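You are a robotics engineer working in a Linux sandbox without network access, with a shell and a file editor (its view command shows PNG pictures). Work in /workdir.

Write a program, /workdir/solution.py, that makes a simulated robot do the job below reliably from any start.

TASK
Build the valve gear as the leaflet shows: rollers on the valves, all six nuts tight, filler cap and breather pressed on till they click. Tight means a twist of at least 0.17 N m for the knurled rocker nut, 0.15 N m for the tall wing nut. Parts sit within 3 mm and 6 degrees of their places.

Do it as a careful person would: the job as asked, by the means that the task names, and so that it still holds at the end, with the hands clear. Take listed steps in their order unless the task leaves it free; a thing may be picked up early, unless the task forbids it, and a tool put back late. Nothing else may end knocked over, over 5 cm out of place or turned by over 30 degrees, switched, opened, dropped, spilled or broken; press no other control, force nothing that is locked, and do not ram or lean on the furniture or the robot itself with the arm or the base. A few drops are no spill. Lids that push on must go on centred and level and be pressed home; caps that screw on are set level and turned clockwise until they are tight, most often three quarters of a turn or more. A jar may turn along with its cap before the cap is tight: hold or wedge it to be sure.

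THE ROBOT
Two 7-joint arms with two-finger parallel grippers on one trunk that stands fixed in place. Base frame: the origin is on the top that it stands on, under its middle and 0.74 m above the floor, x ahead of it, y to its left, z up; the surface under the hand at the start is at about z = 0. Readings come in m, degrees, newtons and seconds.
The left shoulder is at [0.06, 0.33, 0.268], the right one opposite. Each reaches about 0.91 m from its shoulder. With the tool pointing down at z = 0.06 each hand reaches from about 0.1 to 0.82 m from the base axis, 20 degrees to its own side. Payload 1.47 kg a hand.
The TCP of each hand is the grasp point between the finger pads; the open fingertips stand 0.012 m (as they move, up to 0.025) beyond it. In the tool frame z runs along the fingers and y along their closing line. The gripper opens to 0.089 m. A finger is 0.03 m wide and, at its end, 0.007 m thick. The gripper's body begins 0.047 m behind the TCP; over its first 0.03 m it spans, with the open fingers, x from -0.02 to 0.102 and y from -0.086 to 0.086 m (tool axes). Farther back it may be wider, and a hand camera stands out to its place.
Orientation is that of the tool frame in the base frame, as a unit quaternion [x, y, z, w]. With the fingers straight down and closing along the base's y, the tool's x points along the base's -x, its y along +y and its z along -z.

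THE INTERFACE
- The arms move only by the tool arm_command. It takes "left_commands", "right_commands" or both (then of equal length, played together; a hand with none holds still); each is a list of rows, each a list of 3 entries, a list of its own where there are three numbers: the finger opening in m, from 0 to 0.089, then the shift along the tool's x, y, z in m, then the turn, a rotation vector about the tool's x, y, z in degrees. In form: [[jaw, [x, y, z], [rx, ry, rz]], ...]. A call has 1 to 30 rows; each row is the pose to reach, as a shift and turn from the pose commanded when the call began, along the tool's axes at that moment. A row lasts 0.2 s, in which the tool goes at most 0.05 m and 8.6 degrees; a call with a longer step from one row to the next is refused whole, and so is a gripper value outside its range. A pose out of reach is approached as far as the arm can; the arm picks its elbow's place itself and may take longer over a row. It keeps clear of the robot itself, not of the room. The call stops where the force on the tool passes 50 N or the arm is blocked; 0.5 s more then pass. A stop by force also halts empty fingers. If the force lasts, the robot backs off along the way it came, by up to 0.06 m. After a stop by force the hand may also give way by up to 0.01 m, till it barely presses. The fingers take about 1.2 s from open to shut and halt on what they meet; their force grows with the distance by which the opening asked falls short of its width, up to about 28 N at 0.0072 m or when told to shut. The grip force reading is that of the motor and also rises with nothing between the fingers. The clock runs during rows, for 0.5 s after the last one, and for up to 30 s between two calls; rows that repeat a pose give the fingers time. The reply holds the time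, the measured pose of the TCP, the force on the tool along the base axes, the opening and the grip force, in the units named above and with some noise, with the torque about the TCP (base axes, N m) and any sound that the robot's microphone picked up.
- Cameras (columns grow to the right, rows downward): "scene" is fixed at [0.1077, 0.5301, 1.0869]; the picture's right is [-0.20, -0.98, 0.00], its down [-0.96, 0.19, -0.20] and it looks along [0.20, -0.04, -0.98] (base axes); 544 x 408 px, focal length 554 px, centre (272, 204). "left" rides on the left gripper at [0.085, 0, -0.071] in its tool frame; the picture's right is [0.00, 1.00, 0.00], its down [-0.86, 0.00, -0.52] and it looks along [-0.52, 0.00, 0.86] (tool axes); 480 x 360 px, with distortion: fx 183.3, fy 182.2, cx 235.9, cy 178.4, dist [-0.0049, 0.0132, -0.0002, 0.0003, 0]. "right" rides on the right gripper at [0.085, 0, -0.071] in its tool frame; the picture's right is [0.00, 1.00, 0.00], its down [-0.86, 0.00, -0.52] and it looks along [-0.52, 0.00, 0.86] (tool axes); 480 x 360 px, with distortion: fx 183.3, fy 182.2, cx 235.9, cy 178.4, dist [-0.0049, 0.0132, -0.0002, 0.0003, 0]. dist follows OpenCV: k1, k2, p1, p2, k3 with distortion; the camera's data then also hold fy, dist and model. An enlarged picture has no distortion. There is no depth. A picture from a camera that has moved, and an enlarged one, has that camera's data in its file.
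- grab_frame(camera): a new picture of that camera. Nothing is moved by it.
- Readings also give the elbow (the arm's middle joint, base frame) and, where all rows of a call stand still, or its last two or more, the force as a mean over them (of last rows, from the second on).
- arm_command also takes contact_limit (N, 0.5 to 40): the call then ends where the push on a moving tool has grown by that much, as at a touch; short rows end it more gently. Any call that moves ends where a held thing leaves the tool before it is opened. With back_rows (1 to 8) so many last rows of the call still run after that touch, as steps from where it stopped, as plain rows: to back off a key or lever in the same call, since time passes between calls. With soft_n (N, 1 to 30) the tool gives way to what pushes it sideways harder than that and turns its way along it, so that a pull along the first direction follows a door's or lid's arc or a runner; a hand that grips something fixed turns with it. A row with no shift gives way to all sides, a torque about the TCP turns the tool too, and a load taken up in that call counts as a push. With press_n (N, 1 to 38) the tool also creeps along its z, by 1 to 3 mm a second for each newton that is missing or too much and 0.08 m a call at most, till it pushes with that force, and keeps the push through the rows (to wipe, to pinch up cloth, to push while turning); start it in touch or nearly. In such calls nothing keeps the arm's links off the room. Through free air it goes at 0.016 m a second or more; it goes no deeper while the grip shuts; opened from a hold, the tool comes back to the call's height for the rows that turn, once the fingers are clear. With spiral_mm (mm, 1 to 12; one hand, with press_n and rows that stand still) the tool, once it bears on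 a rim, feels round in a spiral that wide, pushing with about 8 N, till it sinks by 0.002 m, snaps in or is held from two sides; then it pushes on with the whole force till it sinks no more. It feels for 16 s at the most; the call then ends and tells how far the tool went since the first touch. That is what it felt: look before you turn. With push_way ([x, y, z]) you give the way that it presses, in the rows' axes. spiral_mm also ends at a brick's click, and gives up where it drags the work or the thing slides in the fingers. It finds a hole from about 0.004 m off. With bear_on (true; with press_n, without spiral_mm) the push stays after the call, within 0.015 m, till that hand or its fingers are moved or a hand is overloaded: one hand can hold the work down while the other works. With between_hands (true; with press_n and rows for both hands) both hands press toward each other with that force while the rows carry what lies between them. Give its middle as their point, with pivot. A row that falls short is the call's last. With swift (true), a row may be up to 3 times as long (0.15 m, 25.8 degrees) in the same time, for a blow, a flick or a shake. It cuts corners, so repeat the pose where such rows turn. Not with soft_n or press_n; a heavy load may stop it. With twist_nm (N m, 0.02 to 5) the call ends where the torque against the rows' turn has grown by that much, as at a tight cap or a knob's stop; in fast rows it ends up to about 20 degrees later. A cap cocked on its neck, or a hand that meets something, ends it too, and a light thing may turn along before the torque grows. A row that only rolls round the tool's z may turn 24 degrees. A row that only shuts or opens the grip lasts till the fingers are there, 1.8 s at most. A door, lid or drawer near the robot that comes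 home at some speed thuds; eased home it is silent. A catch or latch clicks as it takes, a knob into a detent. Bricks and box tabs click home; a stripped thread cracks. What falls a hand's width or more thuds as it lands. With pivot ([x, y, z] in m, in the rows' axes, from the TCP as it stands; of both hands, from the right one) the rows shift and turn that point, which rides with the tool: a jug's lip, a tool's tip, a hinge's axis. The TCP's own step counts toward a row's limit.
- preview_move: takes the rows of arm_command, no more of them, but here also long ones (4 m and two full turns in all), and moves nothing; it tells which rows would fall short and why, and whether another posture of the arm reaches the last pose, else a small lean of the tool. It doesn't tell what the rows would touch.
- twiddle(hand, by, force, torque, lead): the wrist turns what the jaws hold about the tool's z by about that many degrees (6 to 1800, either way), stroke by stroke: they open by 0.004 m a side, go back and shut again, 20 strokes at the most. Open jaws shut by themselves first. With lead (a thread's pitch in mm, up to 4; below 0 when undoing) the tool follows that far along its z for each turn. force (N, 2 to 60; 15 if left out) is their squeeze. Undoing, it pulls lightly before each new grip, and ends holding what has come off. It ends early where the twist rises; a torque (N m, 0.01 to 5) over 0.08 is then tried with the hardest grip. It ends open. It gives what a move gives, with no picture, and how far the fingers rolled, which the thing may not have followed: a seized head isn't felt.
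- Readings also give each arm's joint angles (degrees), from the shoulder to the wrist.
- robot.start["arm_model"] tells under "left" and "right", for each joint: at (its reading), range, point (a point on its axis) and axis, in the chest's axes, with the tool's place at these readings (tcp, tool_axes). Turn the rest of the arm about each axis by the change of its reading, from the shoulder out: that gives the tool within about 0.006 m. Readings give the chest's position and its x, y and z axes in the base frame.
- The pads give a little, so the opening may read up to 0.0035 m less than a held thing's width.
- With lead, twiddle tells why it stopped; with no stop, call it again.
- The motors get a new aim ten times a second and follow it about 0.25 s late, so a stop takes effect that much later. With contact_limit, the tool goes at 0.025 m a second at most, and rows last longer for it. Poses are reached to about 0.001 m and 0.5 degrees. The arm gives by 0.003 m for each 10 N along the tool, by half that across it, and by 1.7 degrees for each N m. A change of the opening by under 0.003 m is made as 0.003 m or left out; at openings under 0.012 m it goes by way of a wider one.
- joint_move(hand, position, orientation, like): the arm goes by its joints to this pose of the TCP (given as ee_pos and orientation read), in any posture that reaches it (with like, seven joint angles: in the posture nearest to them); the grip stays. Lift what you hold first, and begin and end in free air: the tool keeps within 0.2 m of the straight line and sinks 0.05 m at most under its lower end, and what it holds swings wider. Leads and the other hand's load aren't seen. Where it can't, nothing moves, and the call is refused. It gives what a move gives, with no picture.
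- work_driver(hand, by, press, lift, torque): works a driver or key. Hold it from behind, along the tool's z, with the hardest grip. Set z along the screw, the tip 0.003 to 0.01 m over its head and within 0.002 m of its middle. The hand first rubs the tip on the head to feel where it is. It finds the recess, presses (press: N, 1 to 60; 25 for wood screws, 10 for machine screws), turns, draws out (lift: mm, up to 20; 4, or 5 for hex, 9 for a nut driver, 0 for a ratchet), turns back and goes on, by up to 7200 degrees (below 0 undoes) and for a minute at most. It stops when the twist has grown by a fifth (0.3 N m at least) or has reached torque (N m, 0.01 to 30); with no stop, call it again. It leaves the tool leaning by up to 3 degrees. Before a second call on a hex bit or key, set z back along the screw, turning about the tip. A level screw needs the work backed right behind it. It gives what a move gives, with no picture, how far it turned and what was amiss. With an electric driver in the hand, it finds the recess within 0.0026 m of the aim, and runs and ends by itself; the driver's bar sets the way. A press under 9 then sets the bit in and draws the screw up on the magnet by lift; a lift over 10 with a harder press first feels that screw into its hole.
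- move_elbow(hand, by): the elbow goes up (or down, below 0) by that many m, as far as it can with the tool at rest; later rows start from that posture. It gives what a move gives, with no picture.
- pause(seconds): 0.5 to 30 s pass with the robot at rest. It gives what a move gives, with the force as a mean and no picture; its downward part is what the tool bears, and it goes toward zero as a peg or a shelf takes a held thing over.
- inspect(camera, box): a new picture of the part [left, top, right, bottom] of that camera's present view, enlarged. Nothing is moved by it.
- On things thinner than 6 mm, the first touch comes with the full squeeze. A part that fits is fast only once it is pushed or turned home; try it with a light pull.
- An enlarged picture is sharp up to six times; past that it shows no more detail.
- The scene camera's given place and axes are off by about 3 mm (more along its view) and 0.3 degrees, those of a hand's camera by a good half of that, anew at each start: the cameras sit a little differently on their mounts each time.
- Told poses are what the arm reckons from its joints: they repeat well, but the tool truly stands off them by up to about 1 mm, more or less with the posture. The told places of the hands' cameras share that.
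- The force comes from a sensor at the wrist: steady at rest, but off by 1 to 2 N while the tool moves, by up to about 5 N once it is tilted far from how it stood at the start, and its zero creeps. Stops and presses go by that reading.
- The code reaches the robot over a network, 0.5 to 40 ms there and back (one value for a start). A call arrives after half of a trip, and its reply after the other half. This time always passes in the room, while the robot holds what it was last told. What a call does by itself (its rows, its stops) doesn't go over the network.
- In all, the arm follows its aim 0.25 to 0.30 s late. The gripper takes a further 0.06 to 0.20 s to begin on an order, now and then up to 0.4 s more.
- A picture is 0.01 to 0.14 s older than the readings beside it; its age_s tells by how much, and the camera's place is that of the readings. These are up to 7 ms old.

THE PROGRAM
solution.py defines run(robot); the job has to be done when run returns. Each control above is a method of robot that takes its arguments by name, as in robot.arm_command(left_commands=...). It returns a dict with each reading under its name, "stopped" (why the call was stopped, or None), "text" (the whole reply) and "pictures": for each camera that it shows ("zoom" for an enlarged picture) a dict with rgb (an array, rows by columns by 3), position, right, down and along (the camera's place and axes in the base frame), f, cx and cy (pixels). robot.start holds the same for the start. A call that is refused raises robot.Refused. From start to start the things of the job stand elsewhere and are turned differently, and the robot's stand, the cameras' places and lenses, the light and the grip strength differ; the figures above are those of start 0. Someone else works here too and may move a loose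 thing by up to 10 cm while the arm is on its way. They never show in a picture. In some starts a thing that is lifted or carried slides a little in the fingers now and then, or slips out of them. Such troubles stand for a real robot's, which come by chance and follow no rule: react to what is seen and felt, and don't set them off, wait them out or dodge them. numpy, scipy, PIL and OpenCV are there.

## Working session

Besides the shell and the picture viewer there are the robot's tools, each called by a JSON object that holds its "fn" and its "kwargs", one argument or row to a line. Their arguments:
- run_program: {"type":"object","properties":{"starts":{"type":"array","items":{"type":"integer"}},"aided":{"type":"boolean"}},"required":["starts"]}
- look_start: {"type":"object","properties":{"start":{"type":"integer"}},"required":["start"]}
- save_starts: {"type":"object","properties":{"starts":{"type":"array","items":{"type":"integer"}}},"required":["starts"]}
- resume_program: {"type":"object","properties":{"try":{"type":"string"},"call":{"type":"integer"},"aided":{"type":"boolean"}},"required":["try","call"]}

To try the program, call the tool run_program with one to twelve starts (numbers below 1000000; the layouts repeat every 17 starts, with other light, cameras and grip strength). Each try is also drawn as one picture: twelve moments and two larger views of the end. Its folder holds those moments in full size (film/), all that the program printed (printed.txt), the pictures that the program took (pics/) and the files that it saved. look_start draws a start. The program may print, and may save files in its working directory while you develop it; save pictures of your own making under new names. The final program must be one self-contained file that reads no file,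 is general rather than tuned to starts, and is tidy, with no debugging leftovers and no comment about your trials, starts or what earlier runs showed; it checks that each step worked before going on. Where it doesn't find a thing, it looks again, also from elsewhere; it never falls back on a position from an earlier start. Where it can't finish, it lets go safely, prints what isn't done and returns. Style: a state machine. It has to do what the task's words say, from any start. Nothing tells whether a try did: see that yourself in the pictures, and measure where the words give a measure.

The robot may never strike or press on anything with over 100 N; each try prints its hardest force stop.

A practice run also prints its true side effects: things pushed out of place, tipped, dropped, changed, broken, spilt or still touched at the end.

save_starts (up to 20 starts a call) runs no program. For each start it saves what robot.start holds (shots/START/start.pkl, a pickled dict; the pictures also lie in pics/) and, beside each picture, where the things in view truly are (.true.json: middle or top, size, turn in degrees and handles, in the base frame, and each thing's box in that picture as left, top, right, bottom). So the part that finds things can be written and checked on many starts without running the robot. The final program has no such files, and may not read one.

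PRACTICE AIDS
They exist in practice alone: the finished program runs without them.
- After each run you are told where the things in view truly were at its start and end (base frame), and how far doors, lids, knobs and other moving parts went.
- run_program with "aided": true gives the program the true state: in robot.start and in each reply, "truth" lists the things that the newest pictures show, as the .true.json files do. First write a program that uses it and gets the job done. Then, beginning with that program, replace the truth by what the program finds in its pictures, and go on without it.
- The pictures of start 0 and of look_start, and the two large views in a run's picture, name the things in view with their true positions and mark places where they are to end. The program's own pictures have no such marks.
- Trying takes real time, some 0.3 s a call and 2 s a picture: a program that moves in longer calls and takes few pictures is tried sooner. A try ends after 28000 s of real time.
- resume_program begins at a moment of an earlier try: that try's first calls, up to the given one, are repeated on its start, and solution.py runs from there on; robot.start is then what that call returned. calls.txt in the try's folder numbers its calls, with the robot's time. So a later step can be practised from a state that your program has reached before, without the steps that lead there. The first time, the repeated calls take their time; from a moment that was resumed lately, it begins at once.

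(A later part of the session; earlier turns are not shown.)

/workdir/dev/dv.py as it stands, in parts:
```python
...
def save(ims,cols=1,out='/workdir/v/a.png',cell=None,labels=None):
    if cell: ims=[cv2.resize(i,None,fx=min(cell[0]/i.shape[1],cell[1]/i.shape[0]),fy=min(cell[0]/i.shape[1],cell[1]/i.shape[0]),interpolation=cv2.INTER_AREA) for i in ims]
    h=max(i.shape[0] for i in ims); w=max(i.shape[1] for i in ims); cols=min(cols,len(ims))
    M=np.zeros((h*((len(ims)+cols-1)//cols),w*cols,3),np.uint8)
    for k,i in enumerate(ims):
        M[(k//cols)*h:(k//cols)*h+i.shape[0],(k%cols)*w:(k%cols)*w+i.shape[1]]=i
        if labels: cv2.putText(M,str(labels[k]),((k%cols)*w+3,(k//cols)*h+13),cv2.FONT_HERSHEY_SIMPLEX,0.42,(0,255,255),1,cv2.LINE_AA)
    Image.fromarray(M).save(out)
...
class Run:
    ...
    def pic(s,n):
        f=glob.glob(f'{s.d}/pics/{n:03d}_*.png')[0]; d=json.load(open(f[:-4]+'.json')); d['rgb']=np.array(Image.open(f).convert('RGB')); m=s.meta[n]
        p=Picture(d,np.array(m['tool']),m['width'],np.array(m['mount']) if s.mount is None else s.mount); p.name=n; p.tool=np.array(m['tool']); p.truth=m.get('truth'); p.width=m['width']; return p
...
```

```bash
cd /workdir; g() { sed -n "$2,$3p" runs/039_start$1/log.txt | grep -v "^known\|  swing\|CHOOSE\|IDENTIFY [0-9]\|  head <\|RECOVER\|  true" | cut -c1-200; }; echo 148; g 148 92 175; echo ...; g 148 175 520 | grep -v "recognised" | head -90
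```

```text
148
240 cpu69 FASTEN 18 pushrod
246 cpu69 CHECK 18 pushrod
  check [169] <(314.3,112.8,12.4) yaw -166.0 tilt 0.2 m29 e0.57 t1.00> [ 0.3  0.1 -1.2] 
246 cpu69 MEASURE 17 pushrod
  examined pushrod [171, 173] <(325.1,-69.4,3.1) yaw -3.5 tilt 0.2 m98 e0.70 t0.82> from (325.2,-68.3,3.4) yaw 0.0 tilt 0.1
250 cpu70 PLAN 17 pushrod
  plan seat (325.3,-69.5,81.8) yaw 146.5 tilt 0.2v G (0.0,-0.0,78.8) yaw 150.0 tilt 0.0v w 0.008 open 0.02 0.0 0.2
250 cpu71 PICK 17 pushrod
  pre-grasp 176 <(324.6,-69.1,3.0) yaw -3.6 tilt 0.2 m39 e0.52 t0.75> [-0.5  0.3 -0.1]
  gripped 0.0081 [-0.2 -0.3  0. ] [ 0.2  0.3 -0.4]
  hold 184 <(324.6,-69.2,57.8) yaw -3.7 tilt 0.1 m39 e0.56 t0.44> [-0.   0.3  0.3] [-0.  -0.1  0. ] <(319.1,-65.6,68.1) yaw 0.4 tilt 30.8 m54 e0.58 t0.50> [  6.6   0.2 -10. ] [ 0.3 30.8 -0.2]
263 cpu71 FIT 17 pushrod
TROUBLE FIT the arm fell short by 0.079 m: stopped in row 10 (left hand): the held thing left the tool; the commanded pose is now the measured one
  holding 0.0 thud (316.2,98.5,220.5) yaw 172.0 tilt 0.2v
267 cpu71 SEARCH 17 
   recognised [192] 20 filler cap <(103.4,227.7,23.6) yaw -61.8 tilt 87.6v m18 e0.67 t0.16> r cap:18 ather:-34 d nut:1
   recognised [198] 27 knurled nut <(232.4,-118.9,26.1) yaw -8.2 tilt 3.7 m23 e0.57 t0.96> d nut:23
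   recognised [201] 27 knurled nut <(329.7,223.9,16.6) yaw -0.8 tilt 22.8v m-40 e0.24 t0.02> d nut:-40
   recognised [207] 28 knurled nut <(392.5,435.8,1.3) yaw -4.5 tilt 2.1 m92 e0.77 t0.95> d nut:92 ather:36 r cap:-63
  examined knurled nut [230, 232] <(390.6,435.9,0.2) yaw -18.1 tilt 0.4 m163 e0.74 t0.72> from (385.3,430.2,5.0) yaw -129.5 tilt 15.0
  examined knurled nut [234, 237] <(242.0,-112.4,24.8) yaw -89.5 tilt 77.2 m70 e0.25 t0.97> from (232.4,-118.9,26.1) yaw -114.3 tilt 3.7
   recognised [234, 237] 50 breather <(236.8,-111.2,9.7) yaw -4.8 tilt 13.2 m110 e0.13 t0.95> shrod:110 ather:110 d nut:75 ocker:-42
344 cpu96 SEARCH 17 
   recognised [252] 27 knurled nut <(240.2,-13.5,6.2) yaw -6.8 tilt 22.6 m6 e0.42 t0.34> d nut:6
   recognised [270] 27 knurled nut <(424.0,144.9,4.3) yaw -42.5 tilt 21.3 m-37 e0.25 t0.04> d nut:-37
  on head 272 pushrod <(289.9,76.9,41.8) yaw 17.9 tilt 88.6 m100 e0.42 t1.00> <(328.4,-29.7,9.5) yaw -156.2 tilt 89.9v m91 e0.36 t1.00> <(318.6,-2.4,48.1) yaw -156.9 tilt 85.8v m87 e0.35 t1.00>
  examined pushrod [275, 277] <(273.4,40.5,46.9) yaw 103.1 tilt 87.8 m64 e0.10 t0.95> from (289.9,76.9,41.8) yaw -72.1 tilt 88.6
   recognised [275, 277] 50 pushrod <(307.6,30.5,53.4) yaw -88.7 tilt 90.0v m18 e0.12 t1.00> shrod:18
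  examined pushrod [279, 281] <(292.5,20.0,42.4) yaw 61.6 tilt 58.9v m26 e0.40 t0.92> from (300.3,34.4,9.5) yaw -66.2 tilt 89.9
   recognised [279, 281] 50 rocker <(315.3,4.5,6.8) yaw 108.0 tilt 88.3v m30 e0.45 t0.78> guide:29 ocker:30 d nut:18
  examined pushrod [283, 286] <(324.9,-188.5,3.6) yaw 0.6 tilt 0.1 m20 e0.13 t1.00> from (325.3,-188.3,3.3) yaw 0.0 tilt 0.1
   recognised [283, 286] 50 pushrod <(350.9,-202.8,21.5) yaw -89.9 tilt 89.7 m124 e0.23 t0.99> shrod:124 ather:109 d nut:71 ocker:-36
  examined pushrod [288, 290] <(325.0,-148.6,3.2) yaw -0.6 tilt 0.2 m18 e0.12 t1.00> from (325.2,-148.3,3.3) yaw 0.0 tilt 0.1
   recognised [288, 290] 50 breather <(341.4,-134.7,16.8) yaw 2.3 tilt 13.9 m107 e0.13 t0.91> ather:107 guide:-27 shrod:89 d nut:66 ocker:-74
  examined pushrod [293, 295] <(325.1,-108.7,3.8) yaw 0.5 tilt 0.1 m19 e0.12 t1.00> from (325.2,-108.3,3.4) yaw 0.0 tilt 0.1
   recognised [293, 295] 50 breather <(315.0,-112.1,17.7) yaw -1.1 tilt 12.1 m105 e0.11 t0.96> ather:105 d nut:59 shrod:84 guide:29
  examined pushrod [297, 299] <(324.5,-68.9,-8.0) yaw 1.4 tilt 0.0 m17 e0.14 t1.00> from (325.2,-68.3,3.4) yaw 0.0 tilt 0.1
   recognised [297, 299] 50 pushrod <(351.4,-55.3,21.1) yaw -90.2 tilt 89.5 m120 e0.23 t0.99> ather:108 shrod:120 d nut:59 guide:-35 ocker:-77
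  examined pushrod [302, 304] <(314.0,152.8,6.6) yaw -2.3 tilt 0.1 m8 e0.12 t0.97> from (314.0,152.7,13.6) yaw 0.0 tilt 0.1
   recognised [302, 304] 50 pushrod guide <(305.4,160.5,49.7) yaw 85.6 tilt 0.0 m83 e0.07 t0.92> guide:83 ocker:35
  examined knurled nut [306, 308] <(236.0,-16.1,10.9) yaw -12.1 tilt 23.7v m1 e0.41 t0.18> from (240.2,-13.5,6.2) yaw -166.4 tilt 22.6
   recognised [306, 308] 50 rocker <(233.6,8.8,11.6) yaw -91.3 tilt 14.3v m49 e0.46 t0.37> ocker:49 ather:-29
TROUBLE IDENTIFY no pushrod is in sight
501 cpu164 SEARCH 17 
...
501 cpu164 SEARCH 17 
  on head 340 pushrod <(290.2,77.1,43.8) yaw 17.5 tilt 88.6v m98 e0.41 t1.00> <(328.3,-29.7,9.5) yaw -156.5 tilt 89.7v m94 e0.37 t1.00> <(318.8,-2.9,43.0) yaw -156.6 tilt 88.0v m90 e0.36 t1.00>
  examined pushrod [342, 344] <(267.7,46.1,51.8) yaw 99.0 tilt 86.7v m67 e0.04 t1.00> from (311.3,10.4,42.1) yaw 107.6 tilt 88.6
  examined pushrod [347, 349] <(336.7,-20.0,7.9) yaw -133.8 tilt 56.8 m28 e0.39 t0.96> from (300.4,34.5,9.1) yaw -66.5 tilt 89.7
  examined pushrod [351, 353] <(325.1,-188.9,4.0) yaw 1.2 tilt 0.1 m19 e0.12 t1.00> from (325.3,-188.3,3.3) yaw 0.0 tilt 0.1
  examined pushrod [355, 357] <(324.9,-149.2,3.7) yaw -0.8 tilt 0.1 m18 e0.12 t1.00> from (325.2,-148.3,3.3) yaw 0.0 tilt 0.1
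  examined pushrod [359, 362] <(324.9,-108.8,3.4) yaw 2.3 tilt 0.1 m16 e0.11 t1.00> from (325.2,-108.3,3.4) yaw 0.0 tilt 0.1
  examined pushrod [364, 366] <(324.8,-69.2,-8.1) yaw -7.4 tilt 0.0 m17 e0.13 t1.00> from (325.2,-68.3,3.4) yaw 0.0 tilt 0.1
  examined pushrod [368, 370] <(314.0,153.0,4.3) yaw -0.1 tilt 0.0 m11 e0.13 t1.00> from (314.0,152.7,13.6) yaw 0.0 tilt 0.1
  examined rocker [375, 378] <(137.6,404.6,-0.0) yaw -145.1 tilt 0.2 m494 e0.68 t0.88> from (137.0,405.6,-2.3) yaw -145.2 tilt 0.7
  examined knurled nut [380, 382] <(353.3,254.4,22.0) yaw 86.8 tilt 80.8v m80 e0.44 t0.81> from (356.3,257.3,15.0) yaw -176.3 tilt 59.4v
  examined knurled nut [384, 386] <(275.8,320.8,4.2) yaw 9.5 tilt 0.4 m217 e0.78 t0.98> from (272.1,317.0,6.9) yaw 1.9 tilt 1.1
  examined knurled nut [388, 390] <(231.8,250.5,4.1) yaw -16.2 tilt 0.3 m196 e0.76 t0.88> from (229.9,247.3,7.1) yaw 2.1 tilt 1.5
  examined rocker [392, 394] <(101.6,215.2,-0.2) yaw 117.7 tilt 0.2 m505 e0.70 t0.91> from (103.9,217.0,-1.4) yaw 117.3 tilt 11.0
  examined rocker [399, 401] <(394.1,76.5,-0.3) yaw 174.4 tilt 0.2 m490 e0.71 t0.90> from (392.6,76.5,-1.9) yaw 174.5 tilt 1.0
  examined rocker [403, 405] <(166.3,31.5,0.6) yaw -79.8 tilt 0.2 m479 e0.66 t0.96> from (167.2,30.6,-0.6) yaw -79.7 tilt 6.5
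  examined gasket [407, 409] <(449.2,278.0,11.0) yaw 179.9 tilt 1.5 m2848 e0.64 t0.99> from (447.7,278.6,3.5) yaw -179.8 tilt 0.4
  examined knurled nut [411, 413] <(156.0,132.6,0.4) yaw 4.8 tilt 0.2 m199 e0.75 t0.89> from (155.7,132.7,0.3) yaw -6.7 tilt 1.2
  examined pushrod guide [416, 418] <(348.9,218.8,-0.5) yaw 87.6 tilt 0.3 m468 e0.85 t0.86> from (350.7,219.4,1.4) yaw 87.5 tilt 8.5
  examined breather [420, 422] <(112.6,-43.1,0.1) yaw -7.1 tilt 0.0 m352 e0.75 t0.97> from (112.6,-44.2,1.9) yaw -0.1 tilt 0.3
  examined pushrod guide [424, 426] <(409.1,132.1,-0.6) yaw 130.7 tilt 0.3 m461 e0.81 t0.86> from (409.4,131.9,-1.6) yaw 130.6 tilt 1.8
TROUBLE IDENTIFY no pushrod is in sight
723 cpu246 SEARCH 17 
  on head 454 pushrod <(293.5,59.7,45.1) yaw 19.1 tilt 89.2 m98 e0.43 t1.00>
  examined pushrod [456, 458] <(312.9,-14.3,46.5) yaw -177.1 tilt 78.3 m87 e0.16 t1.00> from (293.5,59.7,45.1) yaw -70.9 tilt 89.2
  examined pushrod [460, 462] <(325.2,-188.1,3.3) yaw -2.8 tilt 0.2 m27 e0.17 t1.00> from (325.3,-188.3,3.3) yaw 0.0 tilt 0.1
  examined pushrod [465, 467] <(324.6,-149.2,3.4) yaw -1.2 tilt 0.2 m18 e0.12 t1.00> from (325.2,-148.3,3.3) yaw 0.0 tilt 0.1
  examined pushrod [469, 471] <(325.2,-108.5,3.0) yaw 4.7 tilt 0.1 m24 e0.16 t1.00> from (325.2,-108.3,3.4) yaw 0.0 tilt 0.1
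  examined pushrod [473, 475] <(324.0,-69.2,-8.0) yaw 1.0 tilt 0.1 m18 e0.15 t1.00> from (325.2,-68.3,3.4) yaw 0.0 tilt 0.1
  examined pushrod [477, 479] <(313.5,152.4,5.9) yaw -0.7 tilt 0.0 m10 e0.13 t0.96> from (314.0,152.7,13.6) yaw 0.0 tilt 0.1
TROUBLE IDENTIFY no pushrod is in sight
821 cpu282 SEARCH 17 
  on head 502 pushrod <(290.2,78.4,48.1) yaw 18.3 tilt 84.5v m98 e0.42 t1.00> <(329.1,-29.3,11.4) yaw -157.0 tilt 83.9v m94 e0.40 t1.00>
  examined pushrod [504, 506] <(268.5,45.2,50.7) yaw 92.5 tilt 86.1v m76 e0.08 t1.00> from (311.9,12.2,41.4) yaw 108.1 tilt 84.5
  examined pushrod [508, 510] <(292.5,17.7,43.8) yaw 49.1 tilt 57.1v m27 e0.44 t0.87> from (301.8,34.7,4.0) yaw -66.9 tilt 83.9
  third view 513 <(337.7,-19.5,5.0) yaw 144.2 tilt 51.2 m22 e0.20 t0.92>
  impossible pushrod (337.7,-19.5,5.0) yaw 141.4 tilt 51.2 1.0560433412017813
  examined pushrod [515, 517] <(324.5,-188.7,4.1) yaw 1.9 tilt 0.2 m17 e0.11 t1.00> from (325.3,-188.3,3.3) yaw 0.0 tilt 0.1
  examined pushrod [519, 521] <(325.3,-149.2,3.9) yaw -1.4 tilt 0.2 m19 e0.12 t1.00> from (325.2,-148.3,3.3) yaw 0.0 tilt 0.1
  examined pushrod [523, 525] <(324.7,-108.8,4.0) yaw 2.1 tilt 0.2 m17 e0.11 t1.00> from (325.2,-108.3,3.4) yaw 0.0 tilt 0.1
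  examined pushrod [527, 529] <(325.0,-68.9,3.6) yaw -0.5 tilt 0.2 m21 e0.14 t1.00> from (325.2,-68.3,3.4) yaw 0.0 tilt 0.1
  examined pushrod [531, 533] <(309.6,148.6,2.8) yaw 3.7 tilt 0.0 m19 e0.21 t1.00> from (314.0,152.7,13.6) yaw 0.0 tilt 0.1
TROUBLE IDENTIFY no pushrod is in sight
920 cpu325 SEARCH 17 
  on head 562 pushrod <(289.8,77.7,45.8) yaw 18.3 tilt 89.1v m107 e0.45 t1.00> <(319.0,-2.1,48.5) yaw -156.0 tilt 85.3v m86 e0.35 t1.00>
  examined pushrod [564, 566] <(337.2,37.1,46.3) yaw -90.7 tilt 79.0 m49 e0.08 t1.00> from (311.8,11.3,44.7) yaw 108.3 tilt 89.1
  examined pushrod [569, 571] <(324.9,-188.4,2.0) yaw 5.4 tilt 0.2 m29 e0.19 t1.00> from (325.3,-188.3,3.3) yaw 0.0 tilt 0.1
  examined pushrod [573, 575] <(324.5,-149.1,3.8) yaw 0.8 tilt 0.1 m25 e0.16 t1.00> from (325.2,-148.3,3.3) yaw 0.0 tilt 0.1
  examined pushrod [577, 579] <(325.0,-108.3,3.5) yaw 0.1 tilt 0.0 m23 e0.15 t1.00> from (325.2,-108.3,3.4) yaw 0.0 tilt 0.1
  examined pushrod [581, 583] <(324.4,-69.0,-8.3) yaw 1.1 tilt 0.1 m21 e0.17 t1.00> from (325.2,-68.3,3.4) yaw 0.0 tilt 0.1
  examined pushrod [585, 587] <(313.6,152.6,6.8) yaw -0.7 tilt 0.1 m14 e0.16 t1.00> from (314.0,152.7,13.6) yaw 0.0 tilt 0.1
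  examined knurled nut [589, 591] <(312.8,361.9,2.6) yaw 2.8 tilt 39.8 m82 e0.22 t1.00> from (313.3,354.7,19.1) yaw 90.3 tilt 56.3v
TROUBLE IDENTIFY no pushrod is in sight
1036 cpu374 SEARCH 17 
  on head 631 pushrod <(289.5,77.4,44.9) yaw 19.4 tilt 87.7 m117 e0.50 t1.00>
  examined pushrod [633, 635] <(268.6,35.4,59.5) yaw 86.6 tilt 78.3v m45 e0.07 t1.00> from (289.5,77.4,44.9) yaw -70.6 tilt 87.7
  examined pushrod [637, 639] <(325.2,-188.2,3.7) yaw 1.2 tilt 0.2 m30 e0.19 t1.00> from (325.3,-188.3,3.3) yaw 0.0 tilt 0.1
  examined pushrod [641, 643] <(324.7,-148.6,3.4) yaw 0.3 tilt 0.1 m22 e0.15 t1.00> from (325.2,-148.3,3.3) yaw 0.0 tilt 0.1
  examined pushrod [645, 647] <(329.6,-103.7,7.9) yaw 5.4 tilt 0.1 m26 e0.15 t1.00> from (325.2,-108.3,3.4) yaw 0.0 tilt 0.1
  examined pushrod [649, 651] <(324.3,-69.3,-6.3) yaw 3.6 tilt 0.1 m21 e0.16 t1.00> from (325.2,-68.3,3.4) yaw 0.0 tilt 0.1
  examined pushrod [654, 656] <(309.3,148.5,2.9) yaw 1.0 tilt 0.0 m18 e0.21 t1.00> from (314.0,152.7,13.6) yaw 0.0 tilt 0.1
TROUBLE IDENTIFY no pushrod is in sight
1157 cpu413 SEARCH 17 
  on head 690 pushrod <(290.2,77.3,43.8) yaw 17.5 tilt 89.9v m99 e0.40 t1.00> <(329.2,-32.4,9.0) yaw -157.1 tilt 86.5v m94 e0.38 t0.98> <(318.9,-1.7,47.3) yaw -155.9 tilt 87.0v m88 e0.35 t1.00>
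  examined pushrod [693, 695] <(337.5,43.1,44.9) yaw -88.8 tilt 86.3 m66 e0.16 t1.00> from (311.2,10.5,43.6) yaw 107.5 tilt 89.9
  examined pushrod [697, 699] <(342.0,-19.8,53.1) yaw -114.6 tilt 90.0 m14 e0.05 t0.84> from (302.0,32.0,4.7) yaw -67.1 tilt 86.5
  examined pushrod [701, 703] <(324.8,-188.8,4.1) yaw 5.0 tilt 0.1 m24 e0.15 t1.00> from (325.3,-188.3,3.3) yaw 0.0 tilt 0.1
  examined pushrod [705, 707] <(324.5,-149.0,3.3) yaw -2.2 tilt 0.2 m22 e0.15 t1.00> from (325.2,-148.3,3.3) yaw 0.0 tilt 0.1
  examined pushrod [709, 711] <(325.0,-108.9,3.3) yaw 3.7 tilt 0.1 m21 e0.14 t1.00> from (325.2,-108.3,3.4) yaw 0.0 tilt 0.1
  examined pushrod [713, 715] <(324.3,-68.4,2.9) yaw 5.6 tilt 0.1 m24 e0.16 t1.00> from (325.2,-68.3,3.4) yaw 0.0 tilt 0.1
  examined pushrod [717, 720] <(317.8,156.9,1.5) yaw -2.7 tilt 0.0 m17 e0.20 t1.00> from (314.0,152.7,13.6) yaw 0.0 tilt 0.1
TROUBLE IDENTIFY no pushrod is in sight
1280 cpu460 SEARCH 17 
  on head 747 pushrod <(289.1,77.3,46.8) yaw 19.5 tilt 89.3v m117 e0.51 t1.00> <(328.6,-29.9,28.0) yaw -157.8 tilt 86.2v m80 e0.37 t0.91>
  examined pushrod [749, 751] <(294.9,79.4,53.4) yaw 4.5 tilt 90.0v m72 e0.12 t1.00> from (312.5,11.3,45.9) yaw 109.5 tilt 89.3
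  examined pushrod [753, 755] <(342.4,27.7,53.6) yaw -64.6 tilt 90.0 m38 e0.04 t0.95> from (302.1,34.8,23.3) yaw -67.8 tilt 86.2
  examined pushrod [757, 759] <(329.6,-184.1,16.8) yaw -1.9 tilt 0.1 m27 e0.14 t1.00> from (325.3,-188.3,3.3) yaw 0.0 tilt 0.1
  examined pushrod [762, 764] <(324.8,-148.6,3.5) yaw 2.5 tilt 0.1 m22 e0.14 t1.00> from (325.2,-148.3,3.3) yaw 0.0 tilt 0.1
  examined pushrod [766, 768] <(329.9,-104.1,11.0) yaw 1.9 tilt 0.2 m25 e0.15 t1.00> from (325.2,-108.3,3.4) yaw 0.0 tilt 0.1
  examined pushrod [770, 772] <(324.8,-69.0,-8.8) yaw 5.4 tilt 0.2 m20 e0.17 t1.00> from (325.2,-68.3,3.4) yaw 0.0 tilt 0.1
  examined pushrod [774, 776] <(313.9,152.9,3.7) yaw -0.1 tilt 0.0 m8 e0.13 t0.96> from (314.0,152.7,13.6) yaw 0.0 tilt 0.1
  examined knurled nut [778, 780] <(335.3,-6.6,24.2) yaw 11.4 tilt 45.3 m30 e0.46 t0.64> from (336.7,-15.2,22.2) yaw -81.5 tilt 21.8v
  third view 782 <(308.1,8.2,30.1) yaw 172.4 tilt 85.8v m96 e0.49 t0.78>
  impossible breather (308.1,8.2,30.1) yaw 178.5 tilt 85.8v 1.0064799803601008
TROUBLE IDENTIFY no pushrod is in sight
1397 cpu506 SEARCH 17 
  on head 821 pushrod <(290.5,76.8,52.3) yaw 17.8 tilt 85.2v m96 e0.40 t1.00> <(301.0,33.8,3.6) yaw 24.5 tilt 85.2 m94 e0.38 t1.00>
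  examined pushrod [823, 825] <(316.5,2.6,54.4) yaw -159.8 tilt 89.9v m224 e0.61 t1.00> from (311.7,10.3,46.5) yaw 107.7 tilt 85.2
  third view 827 <(292.4,68.1,54.3) yaw -70.6 tilt 89.9 m299 e0.55 t1.00>
1457 cpu517 MEASURE 17 pushrod
```

```bash
cd /workdir; cat dev/src/47_search.py; cat dev/src/45_bench.py; cat dev/dv.py
```

```text
# ---------------------------------------------------------------- finding things in pictures

def sweep(picture, patches, places):
    """The likeliest poses, over some places and all headings, of patches: points that should be bright in an image."""
    guesses = []
    for yaw in range(-180, 180, 10):
        scores = 0
        for points, image in patches:
            pixels = picture.project(places[:, None] + carry(turn(Z, yaw), points))
            scores = scores + (sample(image, pixels) * picture.inside(pixels)).mean(1) / len(patches)
        guesses.append((scores.max(), pose(places[scores.argmax()]) @ turn(Z, yaw)))
    return sorted(guesses, key=lambda guess: -guess[0])


def find_station(picture):
    """The station's pose in a wide picture, or None: first by its light and dark plates, then by their edges."""
    pattern = np.array([(x, y, 1) for x in (-0.8, 0, 0.8) for y in (-0.8, -0.3, 0.3, 0.8)])
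    patches = [(carry(plate.T, pattern * plate.half), picture.tints[plate.colour])
               for plate in (HEAD.list[2], HOLDER.list[0], TRAY.list[0])]
    beside = [(x, y, 0) for x in (-0.09, 0.09) for y in np.arange(-0.3, 0.31, 0.1)]
    guesses = sweep(picture, patches + [(beside, picture.tints["green"])], box_of_shifts((240, 560, 0), 10) + (0.36, 0.2, 0))
    shifts, found = box_of_shifts((24, 24, 0), 3), []
    for _, guess in guesses[:3]:
        for T in (guess @ turn(Z, d) for d in (-4, -2, 0, 2, 4)):
            scores = merits([picture], STATION, T, shifts, 3, None)
            found.append((scores.max(), pose(shifts[scores.argmax()]) @ T))
    fit = Fit.of([picture], STATION, max(found, key=lambda f: f[0])[1], stiffness((5, 5, 1, 0.2, 0.2, 2)), None,
                 tolerances=(3, 2, 1.5, 1.5))
    say('station', fit)  #DBG
    return fit.T if fit.edges > 0.3 and fit.tint > 0.6 else None


def find_leaflet(picture, station):
    """The pose, in the station's frame, of the middle of the leaflet's foot: where the bench's green ends."""
    def greens(T, x, ys):
        points = carry(station @ T, np.outer(ys, Y) + x * X)
        pixels = picture.project(points)
        is_seen = picture.inside(pixels) & ~picture.hand.hide(points, picture.eye)
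        return (sample(picture.tints["green"], pixels[None])[0] - 0.5) * is_seen

    ys = np.arange(-0.17, 0.17, 0.005)
    T = max((shift(x * MM) @ turn(Z, yaw) for x in range(224, 260) for yaw in np.arange(-5, 5, 0.5)),
            key=lambda T: (greens(T, -0.004, ys) - greens(T, 0.004, ys)).sum())
    ys = np.arange(-0.28, 0.28, 0.002)
    green = greens(T, 0.012, ys)
    return T @ shift(y=max(ys[110:171], key=lambda y: green @ np.sign(np.abs(ys - y) - 0.218) - abs(y)))


def centred(shape, turned, centre):
    return pose(centre - turned[:3, :3] @ shape.centre, turned[:3, :3])


def headings(kind, rest):
    """A way of lying, in steps round the vertical."""
    if kind.is_round and abs(rest[2, 2]) > 0.5:
        return [rest]
    step = min(15.0, np.degrees(5 * MM / kind.shape.reach))
    return [turn(Z, yaw) @ rest for yaw in np.arange(0, 180 if len(kind.twins) > 1 else 360, step)]


def about_centre(shape, T, vector):
    return nudge(T, np.append(np.zeros(3), np.radians(vector)), carry(T, shape.centre))


def best_shifts(pictures, shape, poses, shifts, blur, others, count):
    """The best few of the poses, each moved by the shift that suits it."""
    found = []
    for T in poses:
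        scores = merits(pictures, shape, T, shifts, blur, others)
        found.append((scores.max(), pose(shifts[scores.argmax()]) @ T))
    return [T for _, T in sorted(found, key=lambda f: -f[0])[:count]]


@dataclass
class Fit:
    """A pose of a shape, with how much it explains and the shares of its edges and colour that are there."""
    T: np.ndarray
    merit: float
    edges: float
    tint: float

    @staticmethod
    def at(pictures, shape, T, others):
        edges, length, tint, area = np.sum([(*edges_found(p, shape, T, others), scores[0], area) for p in pictures
                                            for scores, area in [tint_scores(p, shape, T, STAY, others)]], 0)
        return Fit(T, merit(edges, length, tint, area), edges / max(length, 0.04), tint / max(area, 5e-5))

    @staticmethod
    def of(pictures, shape, T, belief, others, **options):
        return Fit.at(pictures, shape, refine(pictures, shape, T, belief, others, **options), others)

    def clarity(self, kind):
        """How plainly a part of this kind shows: above 1 it is there."""
        return min(self.edges / (kind.plain_fallen if is_fallen(self.T) else kind.plain), self.tint / 0.45)

    def __repr__(self): return f'<{show(self.T)} m{self.merit:.0f} e{self.edges:.2f} t{self.tint:.2f}>'  #DBG


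def best_of(fits):
    return max(fits, key=lambda fit: fit.merit)


def rough_fit(picture, kind, pixel, reach, bench, others):
    """The best pose of a part that lies flat about where a pixel of one picture points."""
    step, shape, poses = max(2.0, reach / 7), kind.shape, []
    for rest in kind.rests:
        lying = [bench.resting(shape, turned, picture, pixel) for turned in headings(kind, rest)]
        poses += best_shifts([picture], shape, lying, box_of_shifts((reach, reach, 0), step), 0.7 * step, others, 2)
    belief = stiffness((4, 4, 1 + 0.05 * shape.reach / MM, 3, 3, 8))
    return best_of(Fit.of([picture], shape, T, belief, others, tolerances=(2, 1.5, 1, 0.8)) for T in poses)


def full_fit(pictures, kind, centre, bench, others):
    """The best pose of a part near a point, whichever way it lies or leans, from pictures of several sides."""
    shape, fits, coarse = kind.shape, [], max(1.0, kind.shape.reach / 0.04)
    belief, tolerances = stiffness((5, 5, 5, 12, 12, 12)), np.geomspace(2 * coarse, 0.7, round(4 * coarse ** 0.5))
    for rest in kind.rests:
        poses = [centred(shape, turned, centre) for turned in headings(kind, rest)]
        poses = best_shifts(pictures, shape, poses, box_of_shifts((7.5, 7.5, 7.5), 2.5), 1.7, others, 3)
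        if kind is ROCKERS:
            poses = [poses[0], about_centre(shape, poses[0], 180 * Z)]
        for T in poses:
            leaning = [about_centre(shape, T, spin(Z * way) @ X * lean) for lean in kind.leans for way in range(0, 360, 45)]
            leaning = best_shifts(pictures, shape, leaning, coarse * box_of_shifts((3, 3, 3), 1.5), coarse, others, 2)
            fits += [Fit.of(pictures, shape, start, belief, others, tolerances=tolerances) for start in [T] + leaning]
    return polished(pictures, shape, [fit.T for fit in sorted(fits, key=lambda fit: -fit.merit)[:3]], bench, others)


def standing_fit(pictures, part, others):
    """The best pose of a part that stands on end; where it does not show plainly, it may be turned or higher."""
    kind, belief = part.kind, stiffness((1, 1, 0.7, 0.2, 0.2, 10))
    T = pose(part.T[:3, 3]) @ turn(Z, yaw_of(part.T))
    fits = [Fit.of(pictures, kind.shape, T, belief, others)]
    if fits[0].clarity(kind) < 1.4:
        poses = [T @ turned for turned in ALL_ROUND[:1 if kind.is_round else 12]]
        poses = best_shifts(pictures, kind.shape, poses, box_of_shifts((4.5, 4.5, 12), 1.5), 1.2, others, 2)
        fits += [Fit.of(pictures, kind.shape, T, belief, others) for T in poses]
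    return best_of(fits)


def polished(pictures, shape, poses, bench, others):
    """The best close fit from some poses; lying squarely on the floor is preferred where it explains as much."""
    free = best_of(Fit.of(pictures, shape, T, stiffness((5, 5, 5, 12, 12, 12)), others,
                          tolerances=(1, 0.7, 0.5, 0.5, 0.4)) for T in poses)
    flat = Fit.of(pictures, shape, bench.levelled(shape, free.T), stiffness((2, 2, 0.5, 0.3, 0.3, 3)), others,
                  tolerances=(1, 0.6, 0.4, 0.4))
    return flat if flat.merit > 0.94 * free.merit else free


def silhouette(picture, solids, grown=0.0):
    """The polygons that some solids cover in a picture."""
    for points in solids.hulls(grown):
        points = points[(points - picture.eye) @ picture.T[:3, 2] > 0.01]
        yield cv2.convexHull(np.clip(picture.project(points), -9000, 9000).astype(np.int32)) if len(points) else None


def unexplained(picture, bench):
    """The pixels that show neither the bench top nor anything known on it."""
    odd = 1 - picture.tints["green"]
    for shape in (RACK, TRAY, HOLDER):
        for solid, polygon in zip(shape.list, silhouette(picture, shape.solids.at(bench.station))):
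            if polygon is not None:
                inside = cv2.fillConvexPoly(np.zeros(odd.shape, np.uint8), polygon, 1) > 0
                own = picture.tints["steel" if solid.colour == "cream" else solid.colour]
                odd[inside] = np.minimum(1 - picture.tints["green"], 1 - own)[inside]
    fixed = bench.robot.solids + (LEAFLET.solids.at(bench.leaflet) + HEAD.solids).at(bench.station)
    hand = picture.hand[picture.hand.opaque]
    known = sum((part.shape.solids.at(part.T) for part in bench.parts if part.is_sure), fixed + hand)
    odd = (odd > 0.5).astype(np.uint8)
    for polygon in silhouette(picture, known, 2.5 * MM):
        if polygon is not None:
            cv2.fillConvexPoly(odd, polygon, 0)
    return odd


def blobs(picture, mask, thinnest):
    """The middle pixel and the diagonal (mm) of each blob in a mask that is no thinner than so many millimetres."""
    size = 2 * int(thinnest * MM * picture.f[0] / picture.eye[2] / 2) + 1
    mask = cv2.morphologyEx(mask, cv2.MORPH_OPEN, cv2.getStructuringElement(cv2.MORPH_ELLIPSE, (size, size)))
    for contour in cv2.findContours(mask, cv2.RETR_EXTERNAL, cv2.CHAIN_APPROX_SIMPLE)[0]:
        middle, sides, _ = cv2.minAreaRect(contour)
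        if picture.inside(contour[:, 0], 1).all():
            yield np.array(middle), span(sides) / picture.scale(picture.on_level(middle, 0.01)) / MM


def rings_on_plates(picture, bench):
    """Pixels at which a nut's outline shows on or beside the dark plates, where its colour does not stand out."""
    shifts, others = box_of_shifts((24, 24, 0), 1.5), bench.solids(*bench.unsure())
    for x, y in itertools.product(np.arange(-0.06, 0.22, 0.045), np.arange(-0.3, 0.32, 0.045)):
        centre = carry(bench.station, (x, y, 0))
        T = pose(centre + min(bench.floor(centre), 0.022) * Z)
        if picture.inside(picture.project(T[:3, 3]), -20):
            scores, length = edge_scores(picture, NUT, T, shifts, 1.0 * MM, None)
            top = carry(T, (0, 0, 0.015)) + shifts[scores.argmax()]
            if length > 0.04 and scores.max() > 0.4 * length and not others.hide(top[None], picture.eye)[0]:
                yield picture.project(top - 0.0075 * Z)


def sightings(picture, bench, kinds):
    """Yields what a picture shows besides known things: a pixel, a length (mm) and the kinds that it may be."""
    odd, small = unexplained(picture, bench), [kind for kind in kinds if kind.is_small]
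    places = carry(bench.station, box_of_shifts((360, 360, 0), 10))
    places = places[bench.covers(places) & picture.inside(picture.project(places))]
    for kind in (kind for kind in kinds if not kind.is_small):
        points, normals, colours, _ = kind.shape.skin
        points = points[(normals[:, 2] > 0.9) & (colours == kind.tint)]
        image = cv2.blur(odd * picture.tints[kind.tint], (5, 5))
        if len(places) and image.sum() > 100:
            score, T = sweep(picture, [(points[::len(points) // 50] + 0.005 * Z, image)], places)[0]
            if score > 0.4:
                yield picture.project(carry(T, kind.shape.centre)), 2 * kind.shape.reach / MM + 16, [kind]
    for pixel, length in blobs(picture, odd * bench.within(picture.on_level(picture.pixels, 0.0)), 5):
        if 16 < length < 140:
            yield pixel, length, [kind for kind in small if length > kind.shape.reach / MM]
    if NUTS in kinds:
        for pixel in rings_on_plates(picture, bench):
            yield pixel, 2 * NUT.reach / MM, [NUTS]


def guesses_on_head(picture, kind, bench):
    """The likeliest few poses of a part that may have dropped on the head, or on what is fitted there."""
    shape, relief, shifts, fits = kind.shape, Relief(bench.solids()), box_of_shifts((18, 18, 0), 3), []
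    for place in carry(bench.station, box_of_shifts((36, 108, 0), 36)):
        poses, level = [], relief.usual_height(place + shifts / 2)
        for rest in kind.rests:
            lying = [centred(shape, turned, (*place[:2], level + shape.height(rest))) for turned in headings(kind, rest)]
            poses += best_shifts([picture], shape, lying, shifts, 2, None, 1)
        belief = stiffness((4, 4, 6, 8, 8, 8))
        fits.append(best_of(Fit.of([picture], shape, T, belief, None, tolerances=(2, 1.4, 1, 0.7)) for T in poses))
    fits = [fit for fit in fits if fit.clarity(kind) > 0.8 and not bench.is_known(Part(kind, fit.T))]
    fits.sort(key=lambda fit: -fit.merit)
    say('  on head', picture.name, kind.name, *fits[:5])  #DBG
    return [Part(kind, tidied(kind, fit.T), clarity) for fit, clarity in zip(fits, (0.9, 0.85, 0.8))]


def grounded(picture, shape, fit, bench, others):
    """The fit moved along the line of sight till the shape rests on the floor: one picture tells little of distance."""
    T = bench.resting(shape, fit.T, picture, picture.project(carry(fit.T, shape.centre)))
    if -2 * MM < fit.T[2, 3] - T[2, 3] < 6 * MM:
        return fit
    return Fit.of([picture], shape, T, stiffness((4, 4, 1.5, 5, 5, 8)), others, tolerances=(1.2, 0.8, 0.6))


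def recognised(pictures, kinds, point, length, bench, others):
    """The part, of one of these kinds, that explains best a thing of some length (mm) at a point."""
    pixel, fits = pictures[0].project(point), {}
    for kind in kinds:
        reach = 6 + min(20.0, abs(length / 2 - kind.shape.reach / MM))
        fits[kind] = rough_fit(pictures[0], kind, pixel, reach, bench, others)
    ranked = sorted(kinds, key=lambda kind: -fits[kind].merit)
    if len(pictures) > 1 or ranked[0].is_small and fits[ranked[0]].clarity(ranked[0]) < 1.3:
        fits = {kind: full_fit(pictures, kind, carry(fits[kind].T, kind.shape.centre), bench, others)
                for kind in ranked[:1 + 2 * len(pictures)] if fits[kind].tint > 0.25 or kind is ranked[0]}
    if len(pictures) == 1:
        fits = {kind: grounded(pictures[0], kind.shape, fit, bench, others) for kind, fit in fits.items()}
    kind = max(fits, key=lambda kind: fits[kind].merit)
    say('   recognised', [p.name for p in pictures], round(length), kind.name, fits[kind], *(f'{k.name[-5:]}:{f.merit:.0f}' for k, f in fits.items()))  #DBG
    return Part(kind, tidied(kind, fits[kind].T), fits[kind].clarity(kind))


# ---------------------------------------------------------------- what is known to be on the bench

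@dataclass(eq=False)
class Part:
    kind: Kind
    T: np.ndarray
    clarity: float = 1.5  # how plainly it last showed
    measured: bool = False
    is_fast: bool = False  # screwed tight or clicked on
    fitted: bool = False
    setbacks: int = 0
    moves: int = 0  # how often it was laid down on the way to its seat

    @property
    def shape(self):
        return self.kind.shape

    @property
    def centre(self):
        return carry(self.T, self.shape.centre)

    @property
    def is_sure(self):
        return self.clarity > 1

    @property
    def stands(self):
        """Whether it is a long part that stands on end, as in its hole or on its peg."""
        return bool(self.kind.homes) and tilt_of(self.T) < 25


class Bench:
    """The station's pose, the parts found so far and the robot's own fixed pieces."""

    def __init__(self, feet):
        self.feet, self.station, self.parts = feet, None, []
        self.leaflet = None  # its pose in the station's frame
        self.mirages = []  # places at which a close look showed nothing
        self.failed_tools = []  # tool poses at which taking a part or laying it down has failed
        base = [drum(0, 0, 126, (0, 12), "steel"), drum(0, 0, 96, (12, 300), "steel"),
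                block((-108, -40), (-30, 30), (0, 45), "steel")]
        mast = [drum(0, 0, 90, (0, 55), "steel"), block((-60, 78), (-27, 27), (55, 105), "black"),
                drum(0, 0, 45, (105, 600), "black")]
        self.robot = Shape(mast + [moved(pose(foot), solid) for foot in feet for solid in base], step=6)

    def bodies(self, *but):
        """The shapes and poses of all things but some parts or fixed shapes."""
        fixed = [(self.robot, pose())]
        if self.station is not None:
            fixed += [(shape, self.station) for shape in (HEAD, HOLDER, TRAY, RACK, NEIGHBOURS) if shape not in but]
            fixed += [(LEAFLET, self.station @ self.leaflet)]
        return fixed + [(part.shape, part.T) for part in self.parts if part not in but]

    def solids(self, *but):
        return sum((shape.solids.at(T) for shape, T in self.bodies(*but)), Solids.of([]))

    def loose(self, kind=None):
        return [part for part in self.parts if not part.fitted and kind in (None, part.kind)]

    def neighbours(self, part, within):
        """The loose parts that come so near to a part, the nearest first."""
        solids = part.shape.solids.at(part.T)
        gaps = {other: solids.distance(carry(other.T, other.shape.cloud[::5])).min() for other in self.loose()}
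        return sorted((other for other in gaps if other is not part and gaps[other] < within), key=gaps.get)

    def unsure(self):
        return [part for part in self.parts if not part.is_sure]

    def surplus(self, kind):
        return sum(part.kind is kind and part.is_sure for part in self.parts) - len(kind.seats)

    def missing(self):
        return [kind for kind in LEAFLET_ORDER if self.surplus(kind) < 0]

    def is_known(self, guess):
        return any(span(guess.centre, part.centre) < 0.01 for part in self.parts if part.is_sure)

    def note(self, part):
        """Takes a part into the list, in place of less plain guesses at the same thing; tells whether it did."""
        rivals = [other for other in self.loose() if span(other.centre[:2], part.centre[:2]) < (
            0.012 if other.is_sure and part.is_sure else 0.025)]
        if (part.clarity < 0.6 or any(other.is_sure or other.clarity > part.clarity for other in rivals)
                or part.clarity < 1.4 and any(span(place[:2], part.centre[:2]) < 0.02 for place in self.mirages)):
            return False
        self.parts = [other for other in self.parts if other not in rivals] + [part]
        return True

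    def forget(self, part):
        self.parts.remove(part)
        self.mirages.append(part.centre)

    def within(self, points, margin=0.0):
        """Which points lie over this station's share of the bench, grown by a margin."""
        xy = carry(inverse(self.station), points)[..., :2]
        return ((xy + margin > BENCH_TOP[0]) & (xy - margin < BENCH_TOP[1])).all(-1)

    def covers(self, points):
        """Which points lie where a part can be: over the bench, but not behind the leaflet or in the robot."""
        behind, along, _ = carry(inverse(self.station @ self.leaflet), points).T
        return (self.within(points, 0.015) & ((behind < -0.002) | (np.abs(along) > 0.222))
                & (self.robot.solids.distance(points) > 0.004))

    def floor(self, point):
        """The height of the bench, or of the plate on it, under a point."""
        plates = Solids.of([HEAD.list[0], HEAD.list[2], HOLDER.list[0], *TRAY.list[:5], *RACK.list[:3]]).at(self.station)
        under = (np.abs(plates.local(point[None]))[:, 0, :2] < plates.half[:, :2]).all(1)
        return max((plates.frames[:, 2, 3] + plates.half[:, 2])[under], default=0.0)

    def levelled(self, shape, T):
        """The pose nearest to T in which the shape lies squarely on the floor under it."""
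        up = max(np.vstack([T[:3, :3].T, -T[:3, :3].T]), key=lambda axis: axis[2])
        T = centred(shape, swung(up, Z) @ pose(axes=T[:3, :3]), carry(T, shape.centre))
        return shift(z=self.floor(carry(T, shape.centre)) - carry(T, shape.cloud)[:, 2].min()) @ T

    def resting(self, shape, turned, picture, pixel):
        """The pose of a shape, turned so, whose centre a pixel shows if it lies on the floor."""
        height = shape.height(turned)
        floor = self.floor(picture.on_level(pixel, height + 0.01))
        return centred(shape, turned, picture.on_level(pixel, height + floor * (floor < 0.03)))

    def can_lie(self, part):
        """Whether a part in this pose would be on a stand or on the bench, and neither hang in the air nor be sunk."""
        stands = self.station @ np.array(part.kind.homes + part.kind.seats)
        if part.stands and (np.abs(part.T - stands)[:, :3, 3] < (0.005, 0.005, 0.03)).all(1).any():
            return True
        cloud, fixed = carry(part.T, part.shape.cloud), (STATION.solids + RACK.solids).at(self.station)
        depth = -np.percentile(np.minimum(fixed.distance(cloud), cloud[:, 2]), 5)
        if part.kind.homes and fixed.distance(part.centre[None])[0] < MM:
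            return False
        fall = -Relief(self.solids(part)).rise(part.T[None], columns(part.shape.cloud), 2)[0]
        return depth < 6 * MM and fall < 5 * MM and self.covers(part.centre[None])[0]

    def obstacles(self, *but):
        return Obstacles([carry(T, shape.cloud) for shape, T in self.bodies(*but)])


class Obstacles:
    """Points on the surfaces of things, to measure gaps against."""

    def __init__(self, clouds):
        self.clouds = [(cloud, cloud.min(0), cloud.max(0)) for cloud in clouds]

    def gap(self, solids, most=0.02):
        """The gap between the solids and the nearest thing, the bench top included, up to most."""
        extent = (np.abs(solids.frames[:, :3, :3]) * solids.half[:, None]).sum(2)
        low, high = solids.frames[:, :3, 3] - extent, solids.frames[:, :3, 3] + extent
        gap = min(most, low[:, 2].min())
        for cloud, cloud_low, cloud_high in self.clouds:
            close = ((low - most < cloud_high) & (high + most > cloud_low)).all(1)
            if close.any():
                inside = ((cloud > low[close].min(0) - most) & (cloud < high[close].max(0) + most)).all(1)
                if inside.any():
                    gap = min(gap, solids[close].distances(cloud[inside]).min())
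        return gap


class Relief:
    """The bench as seen from above: the height of the highest thing on each square millimetre."""
    CORNER = np.array([-0.4, -0.7, 0])

    def __init__(self, solids):
        self.heights, self.grown = np.zeros((1800, 1300), np.float32), {}
        for hull in sorted(solids.hulls(), key=lambda hull: hull[:, 2].max()):
            pixels = np.round((hull - self.CORNER)[:, :2] / MM).astype(np.int32)
            cv2.fillConvexPoly(self.heights, cv2.convexHull(pixels), float(hull[:, 2].max()))

    def usual_height(self, points):
        return float(np.median(sample(self.heights, (points - self.CORNER)[None, :, :2] / MM)))

    def rise(self, tools, points, leeway):
        """How far each tool pose has to rise for its points to be above all things, grown by leeway (mm)."""
        if leeway not in self.grown:
            disc = cv2.getStructuringElement(cv2.MORPH_ELLIPSE, (2 * abs(leeway) + 1,) * 2)
            self.grown[leeway] = (cv2.dilate if leeway > 0 else cv2.erode)(self.heights, disc)
        rows, rises = (pose(-self.CORNER) @ tools).astype(np.float32), [np.zeros(0)]
        for i in range(0, len(rows), 200):
            x, y, z = (rows[i:i + 200, k] @ points for k in range(3))
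            rises.append((cv2.remap(self.grown[leeway], x / MM, y / MM, cv2.INTER_NEAREST) - z).max(1))
        return np.concatenate(rises)
import sys,json,glob,pickle,time
sys.path.insert(0,'/workdir/dev')
import build
exec(compile(build.source(),'/workdir/dev/lib.py','exec'))
open('/workdir/dev/lib.py','w').write(build.source())
from PIL import Image
np.set_printoptions(precision=4,suppress=True,linewidth=170)
def rundir(run): return glob.glob(f'/workdir/runs/{run:03d}_*')[0]
def raw(run,n):
    f=glob.glob(f'{rundir(run)}/pics/{n:03d}_*.png')[0]
    d=json.load(open(f[:-4]+'.json')); d['rgb']=np.array(Image.open(f).convert('RGB')); return d
def load(run,n,mount=None): return Picture(raw(run,n),mount)
def overlay(p,items,k=2,gain=1,crop=None,others=None):
    im=p.rgb if gain==1 else (255*(p.rgb/255.)**(1/gain)).astype(np.uint8)
    im=cv2.resize(im,None,fx=k,fy=k,interpolation=cv2.INTER_CUBIC); allp=[]
    for j,(s,T) in enumerate(items):
        _,px,n=p.outline(s,T,others); allp.append(px)
        for u in (px+0.5)*k-0.5: cv2.circle(im,tuple(np.round(u*16).astype(int).tolist()),14,[(0,255,255),(255,0,255),(0,255,0)][j%3],-1,cv2.LINE_AA,4)
    if crop is not None and len(np.vstack(allp)):
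        a=np.vstack(allp); lo=np.maximum(0,(a.min(0)-crop)*k).astype(int); hi=((a.max(0)+crop)*k).astype(int); im=im[lo[1]:hi[1],lo[0]:hi[0]]
    return im
def save(ims,cols=1,out='/workdir/v/a.png',cell=None,labels=None):
    if cell: ims=[cv2.resize(i,None,fx=min(cell[0]/i.shape[1],cell[1]/i.shape[0]),fy=min(cell[0]/i.shape[1],cell[1]/i.shape[0]),interpolation=cv2.INTER_AREA) for i in ims]
    h=max(i.shape[0] for i in ims); w=max(i.shape[1] for i in ims); cols=min(cols,len(ims))
    M=np.zeros((h*((len(ims)+cols-1)//cols),w*cols,3),np.uint8)
    for k,i in enumerate(ims):
        M[(k//cols)*h:(k//cols)*h+i.shape[0],(k%cols)*w:(k%cols)*w+i.shape[1]]=i
        if labels: cv2.putText(M,str(labels[k]),((k%cols)*w+3,(k//cols)*h+13),cv2.FONT_HERSHEY_SIMPLEX,0.42,(0,255,255),1,cv2.LINE_AA)
    Image.fromarray(M).save(out)
def say(*a): print(*a)
TR=pickle.load(open('/workdir/dev/truth.pkl','rb'))
class Run:
    def __init__(s,name):
        s.d=f'/workdir/runs/{name}'; s.start=int(name.split('start')[-1]); s.meta={}
        for l in open(s.d+'/pictures.txt'): m=eval(l); s.meta[m['n']]=m
        s.log=open(s.d+'/log.txt').read().split('\n'); s.mount=None; s.H=shift(*TR[s.start%17]['H'],0)
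        if os.path.exists(s.d+'/cal.pkl'): s.H,s.mount=pickle.load(open(s.d+'/cal.pkl','rb'))
    def pic(s,n):
        f=glob.glob(f'{s.d}/pics/{n:03d}_*.png')[0]; d=json.load(open(f[:-4]+'.json')); d['rgb']=np.array(Image.open(f).convert('RGB')); m=s.meta[n]
        p=Picture(d,np.array(m['tool']),m['width'],np.array(m['mount']) if s.mount is None else s.mount); p.name=n; p.tool=np.array(m['tool']); p.truth=m.get('truth'); p.width=m['width']; return p
    def heads(s): return [s.pic(int(l.split()[1])) for l in s.log if l.startswith('head ')]
    def survey(s): return [s.pic(int(l.split()[1])) for l in s.log if l[:1].isdigit()]
    def closes(s,name=''):
        for l in s.log:
            if l.startswith('close') and name in l:
                c=np.array(eval('['+l.split('[')[1])); ns=eval('['+l.split('[')[2]); nm=l[6:l.index('[')-1]
                th=[x for x in s.things() if x['name']==nm and span(x['centre'],c)<0.003]
                yield nm,c,(th[0] if th else None),[s.pic(n) for n in ns]
    def things(s): return pickle.load(open(s.d+'/things.pkl','rb'))
    def bench(s):
        b=Bench([np.array([0.06,0.33,0]),np.array([0.06,-0.33,0])]); b.station=s.H; b.leaflet=shift(0.24); return b
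import os
D13=[f'013_start{s}' for s in (18,19,20,21,22,23,24,25,26,28,30,33)]
DropJob=Job
def job_at(name,pick):
    from resume import states
    d=pick(states(name)); job,_=restore(d)
    for a in (job.arm,job.idle_arm):
        if not hasattr(a.chain,'wall'): a.chain.wall=job.bench.station@WALL
    return job,d
PlantJob=Job
```

```bash
cd /workdir; cat > /tmp/a.py <<'E'
from dv import *
r=Run('039_start148')
ims=[r.pic(n).rgb for n in (272,275,277,823,825,827)]
save(ims,3,cell=(520,400),labels=(272,275,277,823,825,827))
E
./py /tmp/a.py; sed -n '/^def merits/,/^def refine/p' dev/src/40_vision.py | head -60; cat dev/resume.py
```

```text
def merits(pictures, shape, T, shifts, blur, others):
    return sum(merit(*edge_scores(p, shape, T, shifts, blur * MM, others), *tint_scores(p, shape, T, shifts, others))
               for p in pictures)


def slide(pictures, shape, T, shifts, blur, others=None):
    """T moved by whichever of the shifts suits the edges best."""
    scores = sum(edge_scores(p, shape, T, shifts, blur * MM, others)[0] for p in pictures)
    return pose(shifts[np.argmax(scores)]) @ T


def calibrate(pictures, station):
    """Fits the head's pose and the error in the camera's mounting to pictures of the head from several sides."""
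    prior = shift(*station[:2, 3]) @ turn(Z, yaw_of(station))
    A, b = np.zeros((12, 12)), np.zeros(12)
    A[:6, :6], A[6:, 6:] = stiffness((50, 50, 0.5, 0.15, 0.15, 5)), stiffness((1.7, 1.7, 1.7, 0.2, 0.2, 0.2))
    for picture in pictures:
        T = slide([picture], HEAD, station, box_of_shifts((7, 7, 0), 1), 1.2)
        T = refine([picture], HEAD, T, stiffness((5, 5, 3, 0.3, 0.3, 1)))
        measured = edge_equations(picture, HEAD, T, None, 0.4 * MM)[0]
        weight = np.linalg.inv(np.linalg.inv(measured + np.eye(6)) + np.linalg.inv(stiffness((0.6,) * 3 + (0.1,) * 3)))
        R, arm = picture.told[:3, :3], carry(T, HEAD.centre) - picture.eye
        J = np.hstack([np.eye(6), -np.block([[R, np.cross(R.T, arm).T], [np.zeros((3, 3)), R]])])
        A, b = A + J.T @ weight @ J, b + J.T @ weight @ difference(T, prior, HEAD)
        say('  head view', picture.name, show(T))  #DBG
    answer = np.linalg.solve(A, b)
    return nudge(prior, answer[:6], carry(prior, HEAD.centre)), nudge(pose(), answer[6:], np.zeros(3))
"""resume.py RUN TIME [STATE] [extra.py]: builds solution.py to go on from the checkpoint at that time"""
import sys,pickle,base64,os
sys.path.insert(0,'/workdir/dev'); import build
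def states(run):
    f=open(f'/workdir/runs/{run}/states.pkl','rb'); out=[]
    try:
        while True: out.append(pickle.load(f))
    except EOFError: return out
if __name__=='__main__':
    run,t=sys.argv[1],float(sys.argv[2]); rest=sys.argv[3:]
    extra=''.join(open(a).read() for a in rest if a.endswith('.py')); names=[a for a in rest if not a.endswith('.py')]
    d=min((d for d in states(run) if not names or d['state']==names[0]),key=lambda d:abs(d['t']-t))
    calls=[l.split() for l in open(f'/workdir/runs/{run}/calls.txt') if l[0].isdigit()]
    n=[c for c in calls if float(c[1])<=d['t']+0.051][-1]
    code=f'''

def run(robot):
    import base64
    job, state = restore(_pickle.loads(base64.b64decode({base64.b64encode(pickle.dumps(d))!r})), robot)
    job.arm.read(robot.start)
    if 'prepare' in globals(): state = prepare(job, state)
    job.run(state)
'''
    open('/workdir/solution.py','w').write(build.source()+code+'\n\n'+extra)
    print(d['t'],d['state'],d['steps'],'-> call',n)
```

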